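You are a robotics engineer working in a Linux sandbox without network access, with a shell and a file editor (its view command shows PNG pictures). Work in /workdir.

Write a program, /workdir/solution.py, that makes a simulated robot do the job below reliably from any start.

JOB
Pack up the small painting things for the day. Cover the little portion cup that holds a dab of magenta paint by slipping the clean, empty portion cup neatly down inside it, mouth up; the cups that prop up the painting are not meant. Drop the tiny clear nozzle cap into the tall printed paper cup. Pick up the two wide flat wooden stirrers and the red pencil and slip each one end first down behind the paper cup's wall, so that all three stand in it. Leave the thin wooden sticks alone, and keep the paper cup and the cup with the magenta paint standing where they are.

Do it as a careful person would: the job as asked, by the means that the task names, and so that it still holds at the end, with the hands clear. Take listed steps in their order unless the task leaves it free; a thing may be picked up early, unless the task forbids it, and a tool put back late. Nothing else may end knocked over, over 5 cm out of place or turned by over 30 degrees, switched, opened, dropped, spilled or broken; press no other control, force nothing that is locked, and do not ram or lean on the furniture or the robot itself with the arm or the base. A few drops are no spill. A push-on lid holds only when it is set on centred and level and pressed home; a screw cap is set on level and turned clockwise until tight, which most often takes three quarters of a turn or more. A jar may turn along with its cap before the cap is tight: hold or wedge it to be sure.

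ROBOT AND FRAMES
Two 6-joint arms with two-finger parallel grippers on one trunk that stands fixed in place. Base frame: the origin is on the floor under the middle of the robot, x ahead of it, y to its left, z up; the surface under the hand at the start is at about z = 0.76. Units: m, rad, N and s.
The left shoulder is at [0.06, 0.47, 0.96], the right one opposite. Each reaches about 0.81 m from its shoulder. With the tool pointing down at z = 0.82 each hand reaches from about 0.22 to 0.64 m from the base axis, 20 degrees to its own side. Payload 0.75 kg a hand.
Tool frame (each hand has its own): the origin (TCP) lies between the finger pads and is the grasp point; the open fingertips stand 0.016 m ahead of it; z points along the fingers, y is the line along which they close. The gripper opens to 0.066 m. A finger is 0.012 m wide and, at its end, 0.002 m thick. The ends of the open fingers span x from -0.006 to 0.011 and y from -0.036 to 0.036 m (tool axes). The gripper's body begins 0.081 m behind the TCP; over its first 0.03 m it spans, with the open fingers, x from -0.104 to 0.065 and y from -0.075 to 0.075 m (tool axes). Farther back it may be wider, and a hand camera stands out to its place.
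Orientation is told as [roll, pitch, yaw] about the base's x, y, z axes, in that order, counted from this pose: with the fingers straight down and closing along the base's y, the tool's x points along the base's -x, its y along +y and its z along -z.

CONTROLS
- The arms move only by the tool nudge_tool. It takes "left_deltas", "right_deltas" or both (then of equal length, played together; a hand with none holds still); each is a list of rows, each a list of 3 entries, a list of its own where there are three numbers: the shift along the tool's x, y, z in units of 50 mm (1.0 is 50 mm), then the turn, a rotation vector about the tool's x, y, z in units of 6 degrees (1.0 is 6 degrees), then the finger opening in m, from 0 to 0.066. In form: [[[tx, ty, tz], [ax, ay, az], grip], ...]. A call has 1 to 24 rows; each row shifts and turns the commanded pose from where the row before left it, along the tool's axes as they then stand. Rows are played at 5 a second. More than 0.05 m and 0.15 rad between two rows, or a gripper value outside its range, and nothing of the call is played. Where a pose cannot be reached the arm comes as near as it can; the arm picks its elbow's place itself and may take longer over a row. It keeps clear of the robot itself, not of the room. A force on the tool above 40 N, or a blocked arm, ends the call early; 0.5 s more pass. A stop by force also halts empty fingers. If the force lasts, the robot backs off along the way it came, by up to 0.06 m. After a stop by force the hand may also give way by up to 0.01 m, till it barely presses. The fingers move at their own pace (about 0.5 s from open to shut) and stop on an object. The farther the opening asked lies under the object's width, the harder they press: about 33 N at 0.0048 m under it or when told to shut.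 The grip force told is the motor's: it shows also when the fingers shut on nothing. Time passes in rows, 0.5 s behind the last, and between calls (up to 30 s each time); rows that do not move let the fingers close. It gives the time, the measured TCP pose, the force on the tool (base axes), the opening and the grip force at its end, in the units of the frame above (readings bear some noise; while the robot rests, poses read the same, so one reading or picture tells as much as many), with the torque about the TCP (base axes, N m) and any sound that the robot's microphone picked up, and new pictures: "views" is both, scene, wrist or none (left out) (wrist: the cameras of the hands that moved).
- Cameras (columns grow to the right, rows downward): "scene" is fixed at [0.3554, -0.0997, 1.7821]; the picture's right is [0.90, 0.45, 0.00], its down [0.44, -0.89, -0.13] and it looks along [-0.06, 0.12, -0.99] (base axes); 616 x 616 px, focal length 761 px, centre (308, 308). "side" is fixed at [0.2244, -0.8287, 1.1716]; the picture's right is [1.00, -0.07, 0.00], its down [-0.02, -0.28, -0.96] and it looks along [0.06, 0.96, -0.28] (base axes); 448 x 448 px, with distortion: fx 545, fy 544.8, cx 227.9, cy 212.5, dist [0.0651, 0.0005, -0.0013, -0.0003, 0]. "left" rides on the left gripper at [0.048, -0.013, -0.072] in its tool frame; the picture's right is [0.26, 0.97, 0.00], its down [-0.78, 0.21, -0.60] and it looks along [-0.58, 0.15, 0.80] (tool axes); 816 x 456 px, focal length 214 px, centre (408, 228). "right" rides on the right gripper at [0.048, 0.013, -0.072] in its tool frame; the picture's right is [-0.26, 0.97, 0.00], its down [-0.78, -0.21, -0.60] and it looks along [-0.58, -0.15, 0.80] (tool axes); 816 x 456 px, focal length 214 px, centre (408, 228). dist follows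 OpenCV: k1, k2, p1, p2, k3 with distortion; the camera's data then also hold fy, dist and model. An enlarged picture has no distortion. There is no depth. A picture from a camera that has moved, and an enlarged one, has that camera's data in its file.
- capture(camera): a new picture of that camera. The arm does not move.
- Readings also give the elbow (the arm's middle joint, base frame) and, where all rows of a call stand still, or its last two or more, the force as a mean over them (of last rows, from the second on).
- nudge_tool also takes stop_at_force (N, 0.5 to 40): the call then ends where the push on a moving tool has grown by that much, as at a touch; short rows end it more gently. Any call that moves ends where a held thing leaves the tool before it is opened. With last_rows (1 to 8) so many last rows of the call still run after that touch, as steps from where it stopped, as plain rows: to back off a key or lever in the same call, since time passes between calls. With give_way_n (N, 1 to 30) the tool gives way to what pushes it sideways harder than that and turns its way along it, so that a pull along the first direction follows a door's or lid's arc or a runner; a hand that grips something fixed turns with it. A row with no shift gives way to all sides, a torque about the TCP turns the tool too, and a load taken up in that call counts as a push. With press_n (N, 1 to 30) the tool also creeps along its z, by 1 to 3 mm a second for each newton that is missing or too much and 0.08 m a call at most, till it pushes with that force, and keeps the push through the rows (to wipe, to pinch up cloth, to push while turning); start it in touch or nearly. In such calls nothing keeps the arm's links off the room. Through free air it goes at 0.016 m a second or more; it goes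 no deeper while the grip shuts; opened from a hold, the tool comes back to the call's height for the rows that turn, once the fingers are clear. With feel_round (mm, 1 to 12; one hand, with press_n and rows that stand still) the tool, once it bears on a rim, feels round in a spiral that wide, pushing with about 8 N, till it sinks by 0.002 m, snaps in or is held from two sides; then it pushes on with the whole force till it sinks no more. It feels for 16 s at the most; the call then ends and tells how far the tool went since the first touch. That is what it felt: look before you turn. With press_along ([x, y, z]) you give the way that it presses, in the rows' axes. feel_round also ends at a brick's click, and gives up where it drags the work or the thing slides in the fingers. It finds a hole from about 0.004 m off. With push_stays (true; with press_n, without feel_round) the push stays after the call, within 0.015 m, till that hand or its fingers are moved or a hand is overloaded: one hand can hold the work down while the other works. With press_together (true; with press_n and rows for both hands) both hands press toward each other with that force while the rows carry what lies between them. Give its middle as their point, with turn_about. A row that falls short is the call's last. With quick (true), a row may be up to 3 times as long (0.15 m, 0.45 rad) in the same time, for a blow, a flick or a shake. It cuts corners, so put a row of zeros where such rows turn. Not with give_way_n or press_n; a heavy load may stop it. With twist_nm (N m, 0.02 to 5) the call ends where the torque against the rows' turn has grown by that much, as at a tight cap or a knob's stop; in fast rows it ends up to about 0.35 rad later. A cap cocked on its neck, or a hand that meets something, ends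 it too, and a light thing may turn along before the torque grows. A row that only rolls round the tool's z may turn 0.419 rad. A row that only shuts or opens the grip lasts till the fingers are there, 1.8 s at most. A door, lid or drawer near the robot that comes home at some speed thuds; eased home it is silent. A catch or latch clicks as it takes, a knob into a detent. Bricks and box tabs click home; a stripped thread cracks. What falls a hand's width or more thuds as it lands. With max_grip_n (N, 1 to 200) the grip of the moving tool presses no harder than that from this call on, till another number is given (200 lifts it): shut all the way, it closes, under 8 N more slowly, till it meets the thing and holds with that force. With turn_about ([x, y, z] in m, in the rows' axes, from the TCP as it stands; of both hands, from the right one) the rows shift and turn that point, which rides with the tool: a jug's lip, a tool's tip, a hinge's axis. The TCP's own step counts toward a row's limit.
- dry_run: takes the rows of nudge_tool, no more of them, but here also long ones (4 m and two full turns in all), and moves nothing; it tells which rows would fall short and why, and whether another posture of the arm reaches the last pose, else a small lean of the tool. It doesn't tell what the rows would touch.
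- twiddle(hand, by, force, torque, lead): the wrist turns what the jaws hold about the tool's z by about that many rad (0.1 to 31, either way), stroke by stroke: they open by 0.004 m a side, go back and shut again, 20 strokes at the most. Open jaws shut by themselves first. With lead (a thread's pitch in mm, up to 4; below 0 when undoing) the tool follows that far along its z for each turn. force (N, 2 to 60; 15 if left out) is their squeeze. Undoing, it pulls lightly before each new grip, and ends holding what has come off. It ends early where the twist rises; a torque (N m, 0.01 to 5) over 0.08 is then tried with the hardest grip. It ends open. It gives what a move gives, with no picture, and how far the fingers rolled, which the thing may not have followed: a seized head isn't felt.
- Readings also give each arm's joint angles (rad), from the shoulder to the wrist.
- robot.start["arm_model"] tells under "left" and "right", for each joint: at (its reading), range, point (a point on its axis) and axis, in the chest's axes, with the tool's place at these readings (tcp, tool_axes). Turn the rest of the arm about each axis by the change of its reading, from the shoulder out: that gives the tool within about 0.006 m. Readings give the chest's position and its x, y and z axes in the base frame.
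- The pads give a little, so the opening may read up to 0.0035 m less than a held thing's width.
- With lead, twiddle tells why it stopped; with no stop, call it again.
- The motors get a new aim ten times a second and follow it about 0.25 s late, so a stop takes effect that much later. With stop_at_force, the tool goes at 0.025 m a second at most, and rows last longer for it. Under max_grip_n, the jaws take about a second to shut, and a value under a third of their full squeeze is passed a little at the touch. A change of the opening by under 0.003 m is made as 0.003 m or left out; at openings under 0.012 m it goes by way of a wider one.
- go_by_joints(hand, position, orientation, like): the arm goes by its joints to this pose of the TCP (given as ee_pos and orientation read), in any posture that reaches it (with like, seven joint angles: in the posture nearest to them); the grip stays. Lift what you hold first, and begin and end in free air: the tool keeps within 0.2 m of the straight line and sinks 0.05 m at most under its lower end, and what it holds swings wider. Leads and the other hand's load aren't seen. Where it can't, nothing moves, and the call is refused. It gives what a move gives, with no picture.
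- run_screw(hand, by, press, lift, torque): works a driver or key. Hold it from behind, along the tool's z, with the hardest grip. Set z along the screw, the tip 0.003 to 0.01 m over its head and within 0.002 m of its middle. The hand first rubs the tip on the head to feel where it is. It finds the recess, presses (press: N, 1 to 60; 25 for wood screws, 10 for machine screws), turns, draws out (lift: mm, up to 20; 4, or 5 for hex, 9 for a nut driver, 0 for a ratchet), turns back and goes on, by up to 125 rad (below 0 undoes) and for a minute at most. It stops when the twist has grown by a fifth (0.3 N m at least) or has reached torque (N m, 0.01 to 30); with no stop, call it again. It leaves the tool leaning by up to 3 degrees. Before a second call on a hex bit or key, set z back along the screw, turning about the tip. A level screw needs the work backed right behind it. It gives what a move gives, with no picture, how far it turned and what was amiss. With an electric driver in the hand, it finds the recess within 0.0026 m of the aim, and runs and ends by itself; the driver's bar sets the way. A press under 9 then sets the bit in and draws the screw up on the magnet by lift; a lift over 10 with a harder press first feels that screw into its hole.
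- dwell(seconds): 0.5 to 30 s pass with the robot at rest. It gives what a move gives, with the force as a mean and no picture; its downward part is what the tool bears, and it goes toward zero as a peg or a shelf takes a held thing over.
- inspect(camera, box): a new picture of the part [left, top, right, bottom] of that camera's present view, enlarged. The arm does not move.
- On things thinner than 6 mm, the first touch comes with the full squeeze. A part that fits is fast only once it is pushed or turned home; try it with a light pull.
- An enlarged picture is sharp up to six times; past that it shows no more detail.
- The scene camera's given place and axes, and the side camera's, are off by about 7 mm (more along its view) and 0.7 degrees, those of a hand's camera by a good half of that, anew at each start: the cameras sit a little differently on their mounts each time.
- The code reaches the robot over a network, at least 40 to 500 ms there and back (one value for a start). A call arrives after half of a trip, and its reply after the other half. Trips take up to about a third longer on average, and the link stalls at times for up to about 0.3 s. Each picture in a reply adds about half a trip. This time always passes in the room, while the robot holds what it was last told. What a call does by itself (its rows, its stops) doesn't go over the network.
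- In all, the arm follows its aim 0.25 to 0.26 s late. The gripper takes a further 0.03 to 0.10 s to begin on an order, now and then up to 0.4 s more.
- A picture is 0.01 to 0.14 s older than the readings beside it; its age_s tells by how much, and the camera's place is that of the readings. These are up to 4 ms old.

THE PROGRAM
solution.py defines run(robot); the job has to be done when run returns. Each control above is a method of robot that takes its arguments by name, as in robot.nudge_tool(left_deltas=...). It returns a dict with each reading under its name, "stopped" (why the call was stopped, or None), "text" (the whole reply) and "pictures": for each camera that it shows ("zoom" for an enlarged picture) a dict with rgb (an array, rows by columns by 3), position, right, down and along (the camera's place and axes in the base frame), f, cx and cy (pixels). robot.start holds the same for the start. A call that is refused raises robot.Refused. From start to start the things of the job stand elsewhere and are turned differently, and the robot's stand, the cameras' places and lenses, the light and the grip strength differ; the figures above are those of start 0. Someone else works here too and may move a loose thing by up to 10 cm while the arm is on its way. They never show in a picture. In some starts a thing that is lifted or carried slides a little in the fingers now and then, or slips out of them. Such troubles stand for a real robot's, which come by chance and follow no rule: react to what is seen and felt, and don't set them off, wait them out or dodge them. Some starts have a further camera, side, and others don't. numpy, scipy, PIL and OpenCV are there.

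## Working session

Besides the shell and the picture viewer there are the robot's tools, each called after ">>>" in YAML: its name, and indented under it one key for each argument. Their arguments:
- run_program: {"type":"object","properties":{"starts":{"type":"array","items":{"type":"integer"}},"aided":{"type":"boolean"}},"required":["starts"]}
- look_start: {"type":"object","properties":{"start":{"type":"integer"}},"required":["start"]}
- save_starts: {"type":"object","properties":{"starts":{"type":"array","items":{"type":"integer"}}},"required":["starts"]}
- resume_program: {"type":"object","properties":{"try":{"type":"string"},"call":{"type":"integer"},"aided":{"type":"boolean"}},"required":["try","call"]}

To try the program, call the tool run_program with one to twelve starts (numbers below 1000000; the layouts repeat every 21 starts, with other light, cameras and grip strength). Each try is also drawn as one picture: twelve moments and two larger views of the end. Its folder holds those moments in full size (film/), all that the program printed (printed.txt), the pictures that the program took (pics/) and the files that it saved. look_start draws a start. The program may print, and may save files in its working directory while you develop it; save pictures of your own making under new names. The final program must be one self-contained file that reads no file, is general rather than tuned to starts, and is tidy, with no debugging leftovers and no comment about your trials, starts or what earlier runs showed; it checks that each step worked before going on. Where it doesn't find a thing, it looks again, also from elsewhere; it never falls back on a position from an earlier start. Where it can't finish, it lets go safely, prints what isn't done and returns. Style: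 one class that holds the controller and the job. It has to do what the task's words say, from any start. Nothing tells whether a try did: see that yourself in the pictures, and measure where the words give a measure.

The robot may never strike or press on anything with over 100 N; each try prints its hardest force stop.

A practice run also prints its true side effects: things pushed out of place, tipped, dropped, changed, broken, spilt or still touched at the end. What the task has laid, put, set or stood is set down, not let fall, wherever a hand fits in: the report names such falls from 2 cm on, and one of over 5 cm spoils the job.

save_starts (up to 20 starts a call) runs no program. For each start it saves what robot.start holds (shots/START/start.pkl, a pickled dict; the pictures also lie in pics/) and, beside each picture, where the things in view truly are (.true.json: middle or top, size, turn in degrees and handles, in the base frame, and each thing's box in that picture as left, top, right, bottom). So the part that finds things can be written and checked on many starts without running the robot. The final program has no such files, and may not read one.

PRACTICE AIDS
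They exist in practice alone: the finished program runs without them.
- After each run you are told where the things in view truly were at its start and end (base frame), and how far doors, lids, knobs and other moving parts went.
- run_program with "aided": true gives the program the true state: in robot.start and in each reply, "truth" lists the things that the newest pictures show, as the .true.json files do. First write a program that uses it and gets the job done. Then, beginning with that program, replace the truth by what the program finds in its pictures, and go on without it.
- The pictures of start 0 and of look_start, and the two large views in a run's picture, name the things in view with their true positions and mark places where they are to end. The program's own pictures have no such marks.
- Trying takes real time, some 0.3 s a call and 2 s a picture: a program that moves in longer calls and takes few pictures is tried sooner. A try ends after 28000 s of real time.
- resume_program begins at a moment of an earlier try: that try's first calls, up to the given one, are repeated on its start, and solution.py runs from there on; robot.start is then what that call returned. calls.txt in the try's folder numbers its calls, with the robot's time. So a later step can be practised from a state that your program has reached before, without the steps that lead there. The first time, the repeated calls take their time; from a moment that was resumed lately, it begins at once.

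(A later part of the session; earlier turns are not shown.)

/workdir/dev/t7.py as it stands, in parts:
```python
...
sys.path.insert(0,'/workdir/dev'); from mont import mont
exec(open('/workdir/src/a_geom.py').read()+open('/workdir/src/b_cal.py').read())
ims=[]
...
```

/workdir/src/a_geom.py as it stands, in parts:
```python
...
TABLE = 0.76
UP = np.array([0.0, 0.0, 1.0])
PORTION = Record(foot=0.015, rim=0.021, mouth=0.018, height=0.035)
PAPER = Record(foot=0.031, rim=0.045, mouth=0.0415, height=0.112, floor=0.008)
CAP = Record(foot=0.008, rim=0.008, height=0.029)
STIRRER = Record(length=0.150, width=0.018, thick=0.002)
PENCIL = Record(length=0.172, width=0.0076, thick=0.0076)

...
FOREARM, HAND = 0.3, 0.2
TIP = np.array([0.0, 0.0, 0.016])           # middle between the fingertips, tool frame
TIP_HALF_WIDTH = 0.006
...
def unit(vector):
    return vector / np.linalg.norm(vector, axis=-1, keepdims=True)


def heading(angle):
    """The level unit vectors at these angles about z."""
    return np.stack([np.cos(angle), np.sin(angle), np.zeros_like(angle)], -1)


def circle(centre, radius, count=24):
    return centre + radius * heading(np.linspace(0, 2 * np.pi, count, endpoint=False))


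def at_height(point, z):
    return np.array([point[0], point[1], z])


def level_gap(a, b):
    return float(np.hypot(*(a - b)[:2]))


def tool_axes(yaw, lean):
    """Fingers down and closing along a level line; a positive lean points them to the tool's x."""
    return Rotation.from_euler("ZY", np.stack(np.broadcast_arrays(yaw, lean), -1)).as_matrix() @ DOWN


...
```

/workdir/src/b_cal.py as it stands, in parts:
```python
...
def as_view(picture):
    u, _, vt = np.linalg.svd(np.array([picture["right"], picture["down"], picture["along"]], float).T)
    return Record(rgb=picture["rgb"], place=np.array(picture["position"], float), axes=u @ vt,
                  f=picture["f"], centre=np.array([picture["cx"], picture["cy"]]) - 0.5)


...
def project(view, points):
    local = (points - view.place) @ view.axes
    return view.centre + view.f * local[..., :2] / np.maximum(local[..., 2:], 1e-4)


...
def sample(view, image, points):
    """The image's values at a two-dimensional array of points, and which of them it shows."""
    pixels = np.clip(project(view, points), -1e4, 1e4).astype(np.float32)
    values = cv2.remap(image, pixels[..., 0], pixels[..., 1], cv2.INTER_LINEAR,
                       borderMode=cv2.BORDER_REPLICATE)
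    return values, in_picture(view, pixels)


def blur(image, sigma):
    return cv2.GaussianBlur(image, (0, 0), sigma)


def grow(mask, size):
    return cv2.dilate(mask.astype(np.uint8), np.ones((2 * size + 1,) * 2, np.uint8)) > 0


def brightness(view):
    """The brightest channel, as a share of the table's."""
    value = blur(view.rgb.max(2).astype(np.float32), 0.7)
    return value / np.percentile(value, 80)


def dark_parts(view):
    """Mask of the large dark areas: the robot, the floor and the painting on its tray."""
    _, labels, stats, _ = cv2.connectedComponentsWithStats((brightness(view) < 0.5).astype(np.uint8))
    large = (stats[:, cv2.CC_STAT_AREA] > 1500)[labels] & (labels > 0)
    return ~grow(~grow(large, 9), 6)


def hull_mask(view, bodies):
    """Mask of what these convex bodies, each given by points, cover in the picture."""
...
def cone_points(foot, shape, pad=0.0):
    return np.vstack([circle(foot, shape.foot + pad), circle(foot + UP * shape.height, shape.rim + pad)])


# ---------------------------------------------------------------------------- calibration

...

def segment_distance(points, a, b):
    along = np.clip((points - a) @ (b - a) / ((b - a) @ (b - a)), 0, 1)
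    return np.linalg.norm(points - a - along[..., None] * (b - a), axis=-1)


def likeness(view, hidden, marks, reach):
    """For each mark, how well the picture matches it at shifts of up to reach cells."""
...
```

View /workdir/dev/v.png

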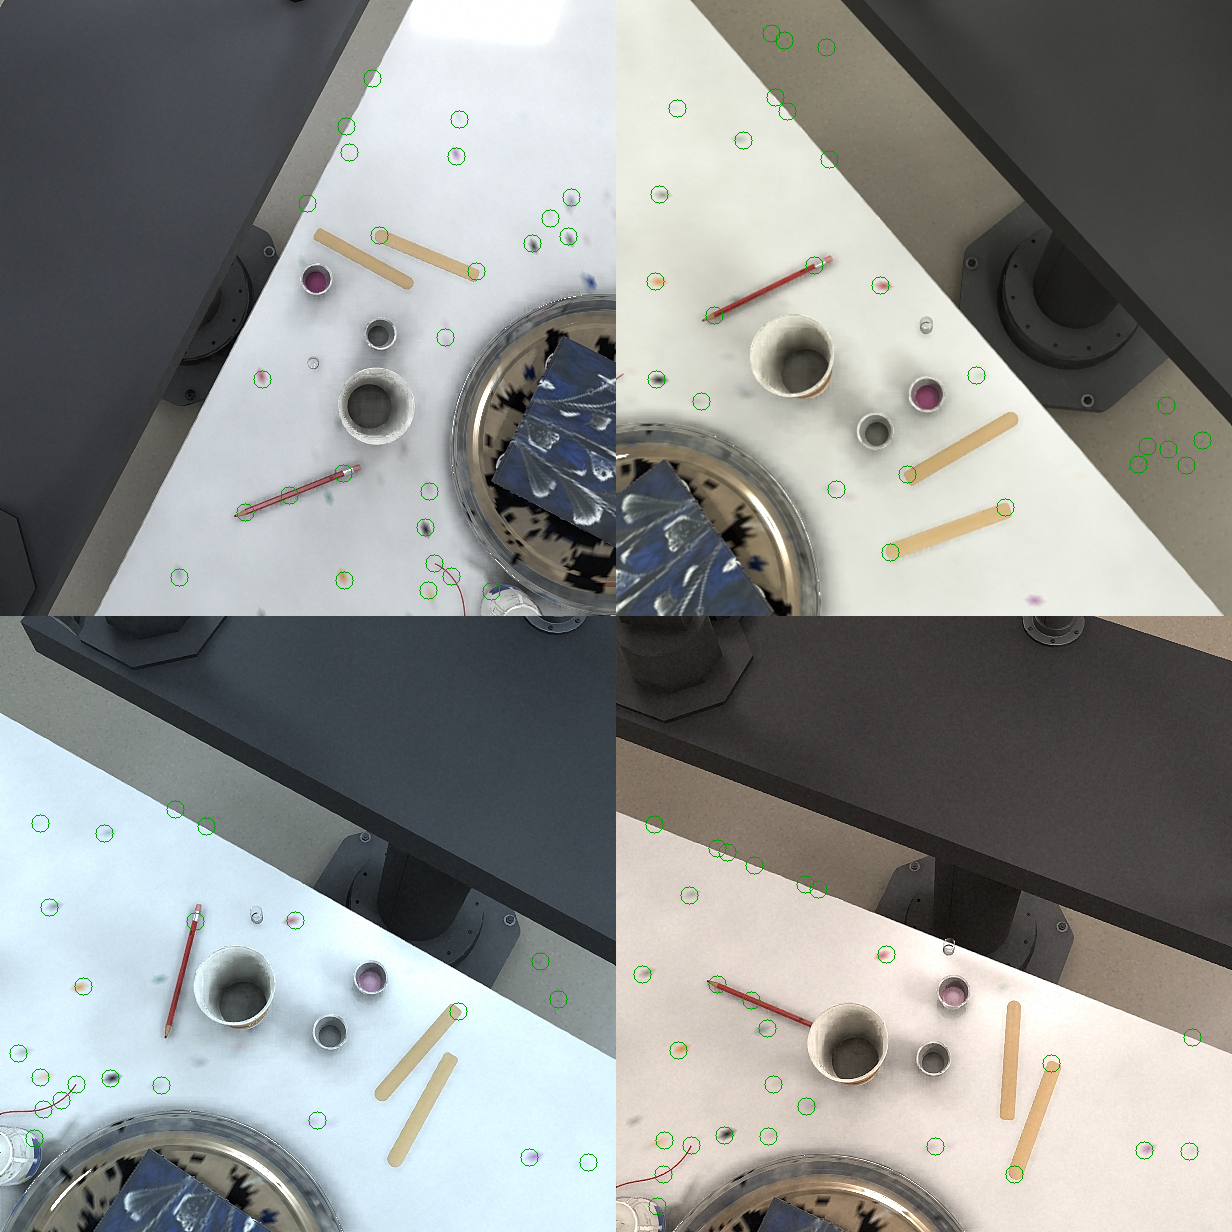

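```bash
cd /workdir; python3 - <<'E'
s=open('src/b_cal.py').read()
a=s.index('# ---------------------------------------------------------------------------- calibration')
open('src/b_pic.py','w').write(s[:a])
open('src/d_cal.py','w').write(s[a:])
E
rm src/b_cal.py
python3 - <<'E'
import re
p='/workdir/src/b_pic.py'; s=open(p).read()
s=s.replace('''def dark_parts(view):
    """Mask of the large dark areas: the robot, the floor and the painting on its tray."""
    _, labels, stats, _ = cv2.connectedComponentsWithStats((brightness(view) < 0.5).astype(np.uint8))''','''def dark_parts(view, level=0.5):
    """Mask of the large dark areas: the robot, the floor and the painting on its tray."""
    _, labels, stats, _ = cv2.connectedComponentsWithStats((brightness(view) < level).astype(np.uint8))''')
open(p,'w').write(s)
p='/workdir/src/a_geom.py'; s=open(p).read()
s=s.replace("TIP = np.array([0.0, 0.0, 0.016])           #","TIP = np.array([0.0023, 0.0, 0.016])        #")
s=s.replace('''def tool_axes(''','''def segment_distance(points, a, b):
    along = np.clip((points - a) @ (b - a) / ((b - a) @ (b - a)), 0, 1)
    return np.linalg.norm(points - a - along[..., None] * (b - a), axis=-1)


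def tool_axes(''')
open(p,'w').write(s)
p='/workdir/src/d_cal.py'; s=open(p).read()
s=re.sub(r'def segment_distance.*?\n\n\n','',s,flags=re.S,count=1)
open(p,'w').write(s)
E
cat > src/c_find.py <<'E'
# ---------------------------------------------------------------------------- finding things

def grid_round(centre, half, step):
    span = step * np.arange(-round(half / step), round(half / step) + 1)
    return centre + np.stack(np.meshgrid(span, span, [0.0], indexing="ij"), -1)[:, :, 0]


def log_grey(view):
    return np.log(view.rgb.mean(2, dtype=np.float32) + 10)


def edge_field(view, grid, faint):
    """The direction of rising brightness over a level grid, as complex numbers up to size one."""
    grey, seen = sample(view, log_grey(view), grid)
    grey = blur(grey, 0.7)
    slope = (cv2.Sobel(grey, -1, 0, 1) + 1j * cv2.Sobel(grey, -1, 1, 0)) / 8
    return slope / np.hypot(abs(slope), faint) * seen


def ring_score(field, radius, signed):
    """For each cell, the share of a ring round it that runs along an edge; radius is in cells."""
    span = np.arange(-int(radius) - 2, int(radius) + 3)
    offset = span[:, None] + 1j * span
    weight = np.maximum(1 - abs(abs(offset) - radius), 0)
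    power = 1 if signed else 2
    kernel, field = weight / weight.sum() * np.exp(1j * power * np.angle(offset)), field ** power
    return sum(cv2.filter2D(part(field).astype(np.float32), -1, part(kernel), borderType=cv2.BORDER_CONSTANT)
               for part in (np.real, np.imag))


def peaks(score, apart, least):
    """The cells of the local maxima, best first."""
    cells = np.argwhere((score == ndimage.maximum_filter(score, 2 * apart + 1)) & (score > least))
    return [tuple(cell) for cell in cells[np.argsort(-score[tuple(cells.T)])]]


def mean_colour(view, points):
    return sample(view, view.rgb.astype(np.float32), points[None])[0][0].mean(0)


def darkness(view, foot, shape):
    """How much darker a cup at this foot would be inside than at its rim."""
    top = foot + UP * shape.height
    floor = at_height(foot, TABLE + 0.005)
    inside = np.vstack([circle(floor, 0.3 * shape.foot), circle(top, 0.3 * shape.foot)])
    rim = circle(top, (shape.rim + shape.mouth) / 2)
    return float(np.log(mean_colour(view, rim).mean() / max(mean_colour(view, inside).mean(), 1)))


def find_cups(view, shape):
    """Rough feet of the standing cups of this shape, best first."""
    grid = grid_round(WORKPLACE + UP * shape.height, WORK_HALF, 0.001)
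    field = edge_field(view, grid, 0.01)
    if shape is PORTION:
        score = ring_score(field, shape.mouth / 0.001, signed=True)
    else:
        score = np.max([ring_score(field, shape.rim * k / 0.001, signed=False) for k in (0.98, 1, 1.02)], 0)
    feet = [(at_height(grid[cell], TABLE), score[cell]) for cell in peaks(score, 20, 0.1)[:12]]
    return [(foot, s, darkness(view, foot, shape)) for foot, s in feet]


def tints(view):
    """Red over green and green over blue, as logarithms, with the table's own tint taken off."""
    log = np.log(view.rgb.astype(np.float32) + 10)
    tint = log[..., :2] - log[..., 1:]
    bright = (brightness(view) > 0.75) & (view.rgb.max(2) < 253)
    return tint - np.median(tint[bright], 0) if bright.any() else tint


def stick_colour(view, shape):
    """How far each pixel has the stick's colour, from 0 to 1."""
    red, yellow = np.moveaxis(tints(view), -1, 0)
    if shape is PENCIL:
        return np.clip((red - 1.5 * np.maximum(yellow - 0.1, 0) - 0.1) / 0.35, 0, 1)
    return np.clip((yellow - 0.06) / 0.16, 0, 1) * np.clip((0.6 - red) / 0.2, 0, 1) * (brightness(view) > 0.5)


def find_sticks(view, hidden, shape, centre, half):
    """Rough middles and directions of the sticks of this shape that lie round the centre."""
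    step = 0.002
    grid = grid_round(at_height(centre, TABLE + shape.thick / 2), half + shape.length / 2, step)
    colour, seen = sample(view, blur(stick_colour(view, shape), 0.6), grid)
    seen &= sample(view, hidden.astype(np.float32), grid)[0] < 0.5
    image = np.where(seen, colour - 0.5, -0.05).astype(np.float32)
    offsets = grid_round(np.zeros(3), shape.length / 2 + 0.012, step)
    angles, scores = np.radians(np.arange(0, 180, 2.0)), []
    for angle in angles:
        along, across = (abs(offsets @ heading(angle + turn)) for turn in (0, np.pi / 2))
        inner = (along < shape.painted / 2) & (across < shape.width / 2 - 0.001)
        outer = (along < shape.painted / 2 + 0.008) & (across < shape.width / 2 + 0.007)
        outer &= (along > shape.painted / 2 + 0.002) | (across > shape.width / 2 + 0.002)
        scores.append(cv2.filter2D(image, -1, 1.5 * inner / inner.sum() - 0.5 * outer / outer.sum()))
    scores, found = np.array(scores), []
    while scores.max() > 0.1 and len(found) < 4:
        k, i, j = np.unravel_index(scores.argmax(), scores.shape)
        ends = grid[i, j] + np.outer([-0.5, 0.5], heading(angles[k])) * shape.length
        found.append((ends, scores.max()))
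        scores[:, segment_distance(grid, *ends) < 0.014] = 0
    return found
E
python3 - <<'E'
p='/workdir/src/a_geom.py'; s=open(p).read()
s=s.replace('''STIRRER = Record(length=0.150, width=0.018, thick=0.002)
PENCIL = Record(length=0.172, width=0.0076, thick=0.0076)''','''STIRRER = Record(length=0.150, painted=0.150, width=0.018, thick=0.002)
PENCIL = Record(length=0.172, painted=0.135, width=0.0076, thick=0.0076)
WORKPLACE, WORK_HALF = np.array([0.42, 0.0, TABLE]), 0.38    # the part of the table that is searched''')
open(p,'w').write(s)
E
cat > dev/lib.py <<'E'
import sys,pickle,time,glob,json,os
sys.path.insert(0,'/workdir/dev'); from mont import mont
for _f in sorted(glob.glob('/workdir/src/*.py')): exec(compile(open(_f).read(),_f,'exec'))
np.set_printoptions(precision=2,suppress=True,linewidth=200)
def shot(s):
    st=pickle.load(open(f'/workdir/shots/{s}/start.pkl','rb'))
    T=json.load(open(glob.glob(f'/workdir/shots/{s}/pics/*scene*.true.json')[0]))['things']
    return st,T
E
cat > dev/t8.py <<'E'
exec(open('/workdir/dev/lib.py').read())
for s in range(0,40,2):
    st,T=shot(s); v=as_view(st['pictures']['scene']); o=f'{s} '
    for shape,name in((PORTION,'clean portion cup'),(PAPER,'paper cup')):
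        tr=[np.array(t['centre']) for t in T if t['name']==name]
        for foot,sc,dk in find_cups(v,shape)[:4]:
            d=min([level_gap(foot,t) for t in tr] or [1]); o+=f"{'*' if d<0.03 else ' '}{sc:.2f}/{dk:.2f} "
        o+=f'({len(tr)})| '
    t0=time.time()
    for shape,name in((STIRRER,'wide stirrer'),(PENCIL,'pencil')):
        tr=[np.array(t['centre']) for t in T if t['name']==name]
        for ends,sc in find_sticks(v,dark_parts(v,0.3),shape,WORKPLACE,0.32):
            d=min([level_gap(ends.mean(0),t) for t in tr] or [1]); o+=f"{'*' if d<0.03 else ' '}{sc:.2f} "
        o+='| '
    print(o,round(time.time()-t0,1))
E
python3 dev/t8.py
```

```text
0 *0.99/0.97 *0.99/1.02  0.84/1.31  0.69/0.56 (2)| *0.60/1.08  0.51/-0.07  0.40/-0.33  0.36/0.04 (1)| *0.93 *0.71  0.19 *0.16 | *0.93 |  2.5
2 *1.00/1.05 *0.99/0.95  0.71/0.50  0.70/0.35 (2)| *0.54/0.24 *0.47/0.27  0.43/-0.99  0.39/0.22 (1)| *0.91 *0.88  0.31 *0.21 | *0.72  0.12 |  2.5
4 *0.99/0.81 *0.97/0.34  0.72/0.57  0.69/0.18 (2)| *0.84/1.13  0.42/-0.23  0.41/0.21  0.36/0.14 (1)| *0.95 *0.95  0.18 *0.12 | *0.92 |  2.7
6 *0.99/0.43 *0.99/0.99  0.68/0.83  0.68/0.48 (2)| *0.86/1.32  0.47/0.06  0.39/0.04  0.38/0.05 (1)| *0.89 *0.88  0.21 | *0.87 |  3.0
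8 *0.99/1.27 *0.99/1.08  0.82/0.32  0.73/0.53 (2)| *0.72/1.37  0.51/0.37  0.40/-0.35  0.40/-0.01 (1)| *0.90 *0.86  0.10 | *0.75  0.12 |  2.3
10 *0.99/1.15  0.75/0.51  0.73/0.71  0.67/0.02 (2)| *0.72/1.43  0.41/0.16  0.41/0.36  0.39/-0.59 (1)| *0.92 *0.88  0.12 | *0.78  0.13 |  2.6
12 *0.99/0.73 *0.99/1.14  0.70/0.57  0.69/0.68 (2)| *0.70/1.24  0.56/0.44  0.47/0.19  0.41/0.09 (1)| *0.89 *0.86  0.21  0.18 | *0.91 |  2.8
14 *0.99/1.00 *0.96/0.29  0.72/0.28  0.70/0.47 (2)| *0.82/1.26  0.40/-0.19  0.37/-0.19  0.36/-0.09 (1)| *0.90 *0.89  0.20  0.18 | *0.87 |  2.4
16 *0.99/1.11 *0.99/0.51  0.75/0.59  0.66/0.42 (2)| *0.80/1.45  0.41/0.31  0.39/0.19  0.37/0.21 (1)| *0.91 *0.90 *0.36  0.12 | *0.90 |  2.7
18 *0.99/0.92 *0.99/0.61  0.68/0.49  0.60/0.41 (2)| *0.73/1.23  0.42/0.01  0.37/0.27  0.36/0.66 (1)| *0.93 *0.86  0.25 *0.21 | *0.94  0.12 |  3.1
20 *0.99/0.81 *0.99/0.90  0.66/0.29  0.64/0.72 (2)| *0.74/1.18  0.50/0.08  0.38/0.28  0.37/0.27 (1)| *0.92 *0.91 *0.11  0.11 | *0.89 |  2.9
22 *0.99/0.61 *0.99/0.90  0.70/0.89  0.68/0.55 (2)| *0.82/1.34  0.54/0.10  0.42/0.09  0.39/0.08 (1)| *0.93 *0.93  0.21  0.14 | *0.91 |  2.9
24 *0.99/1.01 *0.99/0.91  0.68/0.60  0.67/0.43 (2)| *0.61/1.14  0.51/-0.34  0.37/0.21  0.34/0.10 (1)| *0.94 *0.92 | *0.95 |  2.8
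26 *0.99/0.80 *0.99/0.95  0.74/0.87  0.70/0.71 (2)| *0.73/1.26  0.45/0.74  0.42/0.67  0.41/-0.04 (1)| *0.85 *0.64 *0.19  0.19 | *0.94  0.12 |  2.8
28 *0.99/1.09 *0.99/1.19  0.81/0.54  0.67/0.77 (2)| *0.68/1.21  0.45/0.41  0.42/0.96  0.42/0.03 (1)| *0.93 *0.93  0.19 | *0.88  0.12 |  2.4
30 *0.99/1.10 *0.87/0.79  0.83/1.00  0.74/1.16 (2)|  0.39/-0.12  0.37/0.66  0.36/-0.46  0.36/-0.07 (1)| *0.93 *0.93  0.17  0.13 | *0.26 *0.12 |  2.7
32 *1.00/0.80 *0.99/0.84  0.66/0.22  0.65/0.36 (2)| *0.72/1.10  0.44/0.04  0.40/-0.11  0.39/0.24 (1)| *0.91 *0.90  0.30  0.20 | *0.89  0.13 |  2.4
34 *1.00/1.11 *0.99/1.33  0.72/0.80  0.72/0.45 (2)| *0.80/1.31  0.44/-0.16  0.38/-0.08  0.38/0.39 (1)| *0.90 *0.89  0.23  0.19 | *0.93 |  2.3
36 *1.00/1.04 *0.99/0.99  0.82/0.68  0.68/1.16 (2)| *0.57/1.08  0.51/0.37  0.43/-0.01  0.34/0.10 (1)| *0.93 *0.93  0.27  0.10 | *0.95 |  2.4
38 *0.99/1.01 *0.99/0.95  0.83/1.45  0.68/1.13 (2)| *0.77/1.16  0.36/0.20  0.35/0.78  0.35/0.11 (1)| *0.96 *0.95 *0.38  0.25 | *0.46 *0.11 |  2.5
```

```bash
cd /workdir; python3 - <<'E'
import pickle,numpy as np
for s in (0,5,11,17):
    st=pickle.load(open(f'shots/{s}/start.pkl','rb'))
    if s==0: print(list(st.keys())); print(st['arm_model']['left'] if not isinstance(st['arm_model']['left'],dict) else {k:(v if k!='joints' else v[:2]) for k,v in st['arm_model']['left'].items()})
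    print(st['chest position'],st['chest axes'],st['arm_model']['right']['joints'][1] if isinstance(st['arm_model']['right'],dict) else '')
E
```

```text
['stopped', 'text', 'time_s', 'left_ee_pos', 'left_orientation', 'left_ft_force', 'left_torque', 'left_width', 'left_gripper_force', 'left_joint angles', 'left_elbow', 'right_ee_pos', 'right_orientation', 'right_ft_force', 'right_torque', 'right_width', 'right_gripper_force', 'right_joint angles', 'right_elbow', 'chest position', 'chest axes', 'pictures', 'arm_model']
{'at': [0.90268, 0.28519, 0.0, 1.1973, -0.0007, 1.6736, 0.90059], 'range': [[-3.05433, 3.05433], [-1.81514, 1.22173], [0.0, 0.0], [0.03491, 3.10669], [-3.05433, 3.05433], [-1.8326, 2.19911], [-3.05433, 3.05433]], 'point': [[0.06, 0.47, -0.0481], [0.06, 0.47, 0.0], [0.06, 0.47, 0.0], [0.1477, 0.3589, 0.2711], [0.2711, 0.2025, 0.2888], [0.3328, 0.1243, 0.2976], [0.332, 0.1256, 0.1929]], 'axis': [[0.0, 0.0, -1.0], [0.7849, 0.6196, 0.0], [0.0, 0.0, 0.0], [0.7849, 0.6196, 0.0], [-0.6171, 0.7819, -0.0882], [0.7849, 0.6196, 0.0008], [0.0084, -0.0118, 0.9999]], 'slides': [False, False, False, False, False, False, False], 'tcp': [0.3312, 0.1267, 0.0979], 'tool_axes': [[-1.0, 0.0011, 0.0076], [0.0012, 0.9999, 0.0118], [-0.0076, 0.0118, -0.9999]]}Traceback (most recent call last):
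  File "<stdin>", line 5, in <module>
KeyError: 'joints'
```

```bash
cd /workdir; python3 - <<'E'
import pickle,numpy as np
o=[]
for s in range(40):
    st=pickle.load(open(f'shots/{s}/start.pkl','rb'))
    o.append(np.r_[st['chest position'],np.array(st['chest axes'])[0],st['arm_model']['right']['point'][1]])
print(np.min(o,0),np.max(o,0))
E
python3 - <<'E'
p='/workdir/src/c_find.py'; s=open(p).read()
a=s.index('def find_cups'); b=s.index('def tints')
s=s[:a]+'''def mouth_score(view, grid, shape, faint, scales):
    """How well a rim of this shape fits at each cell of the grid, for each of some scales."""
    step = grid[1, 0, 0] - grid[0, 0, 0]
    field = edge_field(view, grid, faint)
    radius = shape.mouth if shape is PORTION else shape.rim
    return np.array([ring_score(field, radius * k / step, signed=shape is PORTION) for k in scales])


def find_cups(view, shape):
    """Rough feet of what looks like standing cups of this shape, best first."""
    grid = grid_round(WORKPLACE + UP * shape.height, WORK_HALF, 0.001)
    score = mouth_score(view, grid, shape, 0.01, (0.98, 1, 1.02)).max(0)
    found = []
    for cell in peaks(score, 20, 0.8 if shape is PORTION else 0.3)[:10]:
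        foot = at_height(grid[cell], TABLE)
        found.append((score[cell] + (shape is PAPER) * 0.3 * darkness(view, foot, shape), foot))
    return [foot for score, foot in sorted(found, key=lambda f: -f[0]) if score > 0.6]


def crest(grid, score, near):
    """The middle of the highest crest within this distance of the grid's centre, and its score."""
    centre = grid[len(grid) // 2, len(grid) // 2]
    score = score * (np.linalg.norm(grid - centre, axis=-1) <= near)
    top = grid[np.unravel_index(score.argmax(), score.shape)[-2:]]
    weight = np.maximum(score - 0.9 * score.max(), 1e-9) * (np.linalg.norm(grid - top, axis=-1) < 0.002)
    weight = weight.reshape(-1, *grid.shape[:2]).sum(0)
    return (grid * weight[..., None]).sum((0, 1)) / weight.sum(), float(score.max())


def fit_cup(view, foot, shape, near):
    """The exact foot of a cup that stands near this one, and how well its rim shows."""
    grid = grid_round(foot + UP * shape.height, shape.rim * 1.1 + near, shape.rim / 70)
    top, score = crest(grid, mouth_score(view, grid, shape, 0.012, np.arange(0.94, 1.061, 0.015)), near)
    return at_height(top, foot[2]), score


def paint_share(view, foot):
    """How much more magenta than the table the floor of a portion cup looks."""
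    red, yellow = np.moveaxis(tints(view), -1, 0)
    floor = np.vstack([circle(foot + UP * 0.006, radius) for radius in (0.004, 0.008, 0.012)])
    return float(np.percentile(sample(view, red - yellow, floor[None])[0], 75))


def find_specks(view, hidden):
    """Places where a small, sharp and colourless thing stands alone on the table, best first."""
    grid = grid_round(WORKPLACE + UP * 0.005, WORK_HALF, 0.001)
    grey = log_grey(view)
    fine = np.minimum(abs(blur(grey, 0.6) - blur(grey, 1.6)), 0.05) * ~hidden
    fine = sample(view, fine, grid)[0]
    free = sample(view, hidden.astype(np.float32), grid)
    score = (blur(fine, 5) - blur(fine, 14)) * (free[0] < 0.5) * free[1]
    return [at_height(grid[cell], TABLE) for cell in peaks(score, 15, 0.0005)]


def fit_cap(view, foot, near):
    """The exact foot of the clear cap if it stands near this one, and how well its outline shows."""
    step, score = 0.00025, 0
    for share, z in ((0.4, CAP.height), (0.6, 0.0)):
        grid = grid_round(foot + UP * z, 1.3 * CAP.foot + near, step)
        field = edge_field(view, grid, 0.012)
        rings = [ring_score(field, CAP.foot * k / step, signed=False) for k in (0.92, 0.96, 1, 1.04)]
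        score = score + share * ndimage.maximum_filter(np.max(rings, 0), 5 if z else 1)
    return crest(grid, score, near)


'''+s[b:]
a=s.index('def find_sticks')
s=s[:a]+'''def stick_image(view, hidden, shape, grid):
    """Over a grid: 0.5 where the stick's colour shows, -0.5 where not, 0 where nothing does."""
    colour, seen = sample(view, blur(stick_colour(view, shape), 0.6), grid)
    seen &= sample(view, hidden.astype(np.float32), grid)[0] < 0.5
    return ((colour - 0.5) * seen).astype(np.float32)


def find_sticks(view, hidden, shape):
    """Rough ends of the sticks of this shape that lie on the table, best first."""
    step = 0.002
    grid = grid_round(WORKPLACE + UP * shape.thick / 2, WORK_HALF, step)
    image = stick_image(view, hidden, shape, grid)
    offsets = grid_round(np.zeros(3), shape.length / 2 + 0.012, step)
    angles, scores = np.radians(np.arange(0, 180, 2.0)), []
    for angle in angles:
        along, across = (abs(offsets @ heading(angle + turn)) for turn in (0, np.pi / 2))
        inner = (along < shape.painted / 2) & (across < shape.width / 2 - 0.001)
        outer = (along < shape.painted / 2 + 0.008) & (across < shape.width / 2 + 0.007)
        outer &= (along > shape.painted / 2 + 0.002) | (across > shape.width / 2 + 0.002)
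        scores.append(cv2.filter2D(image, -1, 1.5 * inner / inner.sum() - 0.5 * outer / outer.sum()))
    scores, found = np.array(scores), []
    while scores.max() > 0.45 and len(found) < 4:
        k, i, j = np.unravel_index(scores.argmax(), scores.shape)
        found.append(grid[i, j] + np.outer([-0.5, 0.5], heading(angles[k])) * shape.length)
        scores[:, segment_distance(grid, *found[-1]) < 0.014] = 0
    return found


def fit_stick(view, hidden, shape, ends, near):
    """The exact ends of a stick that lies near these, and the share of its length that shows."""
    step, middle, way = 0.0004, ends.mean(0), unit(ends[1] - ends[0])
    across = np.cross(UP, way)
    s, t = (step * np.arange(-round(half / step), round(half / step) + 1)
            for half in (shape.length / 2 + near + 0.005, shape.width / 2 + near + 0.005))
    image = stick_image(view, hidden, shape, middle + s[:, None, None] * way + t[:, None] * across)
    cells = 2 * round(shape.width / step / 2) + 1
    band = blur(cv2.blur(image, (cells, 5)) - 0.5 * cv2.blur(image, (cells + 16, 5)), 1.5)
    best = band.argmax(1)
    good = (band.max(1) > 0.2) & (abs(t[best]) < near)
    if good.sum() * step < 0.02:
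        return ends, 0.0
    shift, slope = least_squares(lambda x: x[0] + x[1] * s[good] - t[best[good]], [np.median(t[best[good]]), 0],
                                 loss="cauchy", f_scale=0.0005, x_scale=[0.001, 0.02]).x
    column = np.clip(np.round((shift + slope * s - t[0]) / step), 0, len(t) - 1).astype(int)
    profile = cv2.blur(image, (cells // 3, 1))[np.arange(len(s)), column]
    sums = ndimage.uniform_filter1d(profile, round(shape.painted / step), mode="constant")
    sums = np.where(abs(s) <= near, sums, -1)
    slide = s[sums > sums.max() - 0.002].mean()
    middle, way = middle + slide * way + (shift + slope * slide) * across, unit(way + slope * across)
    shown = (good & (abs(shift + slope * s - t[best]) < 0.0015)).sum() * step / shape.painted
    wrong = (profile[abs(s - slide) < shape.painted / 2] < -0.25).mean()
    return middle + np.outer([-0.5, 0.5], way) * shape.length, float(shown - 2 * wrong)
'''
open(p,'w').write(s)
E
cat > dev/t9.py <<'E'
exec(open('/workdir/dev/lib.py').read())
for s in (0,3,4,14):
    L=pickle.load(open(f'/workdir/runs/004_start{s}/log.pkl','rb'))
    r=[r for t,c,r in L if t=='scene'][0]; v=as_view(r['pictures']['scene']); T=r['truth']
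    Z=[as_view(r['pictures']['zoom']) for t,c,r in L if t=='obj']
    def zoomfor(p): return min(Z,key=lambda z:np.linalg.norm(project(z,p)-308))
    def err(p,name): return min([(p-np.array(t['centre']))[:2]*1e3 for t in T if t['name']==name],key=np.linalg.norm)
    bodies=[]; t0=time.time()
    for shape,name in((PORTION,'clean portion cup'),(PAPER,'paper cup')):
        for f in find_cups(v,shape):
            z=zoomfor(f); g,sc=fit_cup(z,f,shape,0.005); g2,sc2=fit_cup(v,f,shape,0.005); print(s,name,err(g,name),round(sc,2),'native',(g2-g)[:2]*1e3,round(sc2,2),'paint',round(paint_share(z,g),2),round(time.time()-t0,1))
            if sc>0.5: bodies.append(cone_points(g,shape,0.004))
    hid=hull_mask(v,bodies); 
    for shape,name in((STIRRER,'wide stirrer'),(PENCIL,'pencil')):
        for e in find_sticks(v,hid,shape):
            e2,sc=fit_stick(v,hid,shape,e,0.008); d=e2[1]-e2[0]; print(name,err(e2.mean(0),name),round(sc,2),np.degrees(np.arctan2(d[1],d[0])).round(1),[t['yaw']%180 for t in T if t['name']==name]); bodies.append(np.vstack([circle(p,shape.width/2+0.004) for p in e2]))
    sp=find_specks(v,hull_mask(v,bodies)|grow(dark_parts(v,0.68),2))
    print('specks',[int(np.linalg.norm(err(p,'nozzle cap'))) for p in sp[:12]])
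    p=min(sp,key=lambda p:np.linalg.norm(err(p,'nozzle cap'))); g,sc=fit_cap(zoomfor(p),p,0.015); print('cap',err(g,'nozzle cap'),sc,round(time.time()-t0,1))
E
python3 dev/t9.py
```

```text
[-2.000e-04 -2.000e-04  9.598e-01  1.000e+00 -2.000e-04  0.000e+00
  6.000e-02 -4.700e-01  0.000e+00] [ 2.000e-04  2.000e-04  9.601e-01  1.000e+00  0.000e+00  0.000e+00
  6.000e-02 -4.700e-01  0.000e+00]
0 clean portion cup [ 1.12 -2.45] 1.0 native [-0.18  0.34] 0.98 paint 1.02 0.6
0 clean portion cup [ 1.56 -2.58] 0.99 native [ 0.18 -0.05] 0.97 paint -0.01 0.8
0 paper cup [ 1.68 -3.41] 0.89 native [-0.3   0.18] 0.78 paint -0.02 1.3
wide stirrer [ 1.19 -1.39] 0.97 177.2 [3.0, 177.0]
wide stirrer [ 2.54 -1.22] 0.97 3.3 [3.0, 177.0]
pencil [-2.31 -8.09] 1.0 47.7 [48.0]
specks [261, 338, 1, 392, 319, 386, 342, 408, 72, 348, 279, 331]
cap [ 0.66 -2.4 ] 0.8663202524185181 3.4
3 clean portion cup [-1.4  7.1] 1.0 native [-0.32 -0.26] 0.99 paint 0.9 0.5
3 clean portion cup [-2.22  6.96] 0.99 native [-0.06 -0.08] 0.98 paint -0.01 0.8
3 paper cup [-1.27  7.21] 0.85 native [ 0.96 -0.92] 0.76 paint -0.03 1.2
3 paper cup [-338.94   89.06] 0.0 native [54.56 54.37] 0.63 paint -0.09 1.5
wide stirrer [-1.76  6.29] 0.94 170.2 [159.0, 170.0]
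wide stirrer [-2.59  6.13] 0.95 159.4 [159.0, 170.0]
pencil [2.53 7.5 ] 0.98 167.8 [168.0]
specks [6, 317, 364, 66, 363, 323, 339, 334, 222, 226, 206, 169]
cap [-2.07  6.45] 0.8280643224716187 3.5
4 clean portion cup [-18.34   4.93] 0.99 native [-0.04  0.03] 0.97 paint 0.0 0.5
4 clean portion cup [-19.5    5.25] 0.87 native [ 0.22 -0.01] 0.95 paint 0.33 0.7
4 paper cup [-16.95   3.79] 0.66 native [-0.56 -0.64] 0.76 paint -0.02 1.2
wide stirrer [-18.8    6.47] 0.98 -0.3 [0.0, 169.0]
wide stirrer [-19.74   6.32] 0.98 168.6 [0.0, 169.0]
pencil [-15.02   4.82] 1.0 19.9 [20.0]
specks [20, 244, 287, 404, 382, 58, 250, 220, 377, 124, 360, 442]
cap [-21.01   2.64] 0.6904239654541016 3.2
14 clean portion cup [ 8.36 -4.82] 0.98 native [-0.02 -0.02] 0.96 paint 0.01 0.5
14 clean portion cup [ 9.93 -4.67] 0.81 native [-0.1  -0.06] 0.93 paint 0.25 0.8
14 paper cup [ 7.67 -3.55] 0.86 native [-0.46  0.17] 0.87 paint 0.0 1.2
wide stirrer [ 7.4  -6.55] 0.94 0.2 [0.0, 17.0]
wide stirrer [ 8.93 -5.92] 0.92 17.0 [0.0, 17.0]
pencil [ 8.67 -7.8 ] 0.93 90.2 [90.0]
specks [17, 364, 499, 412, 94, 319, 396, 365, 503, 482, 267, 340]
cap [ 9.35 -5.17] 0.7237815856933594 3.2
```

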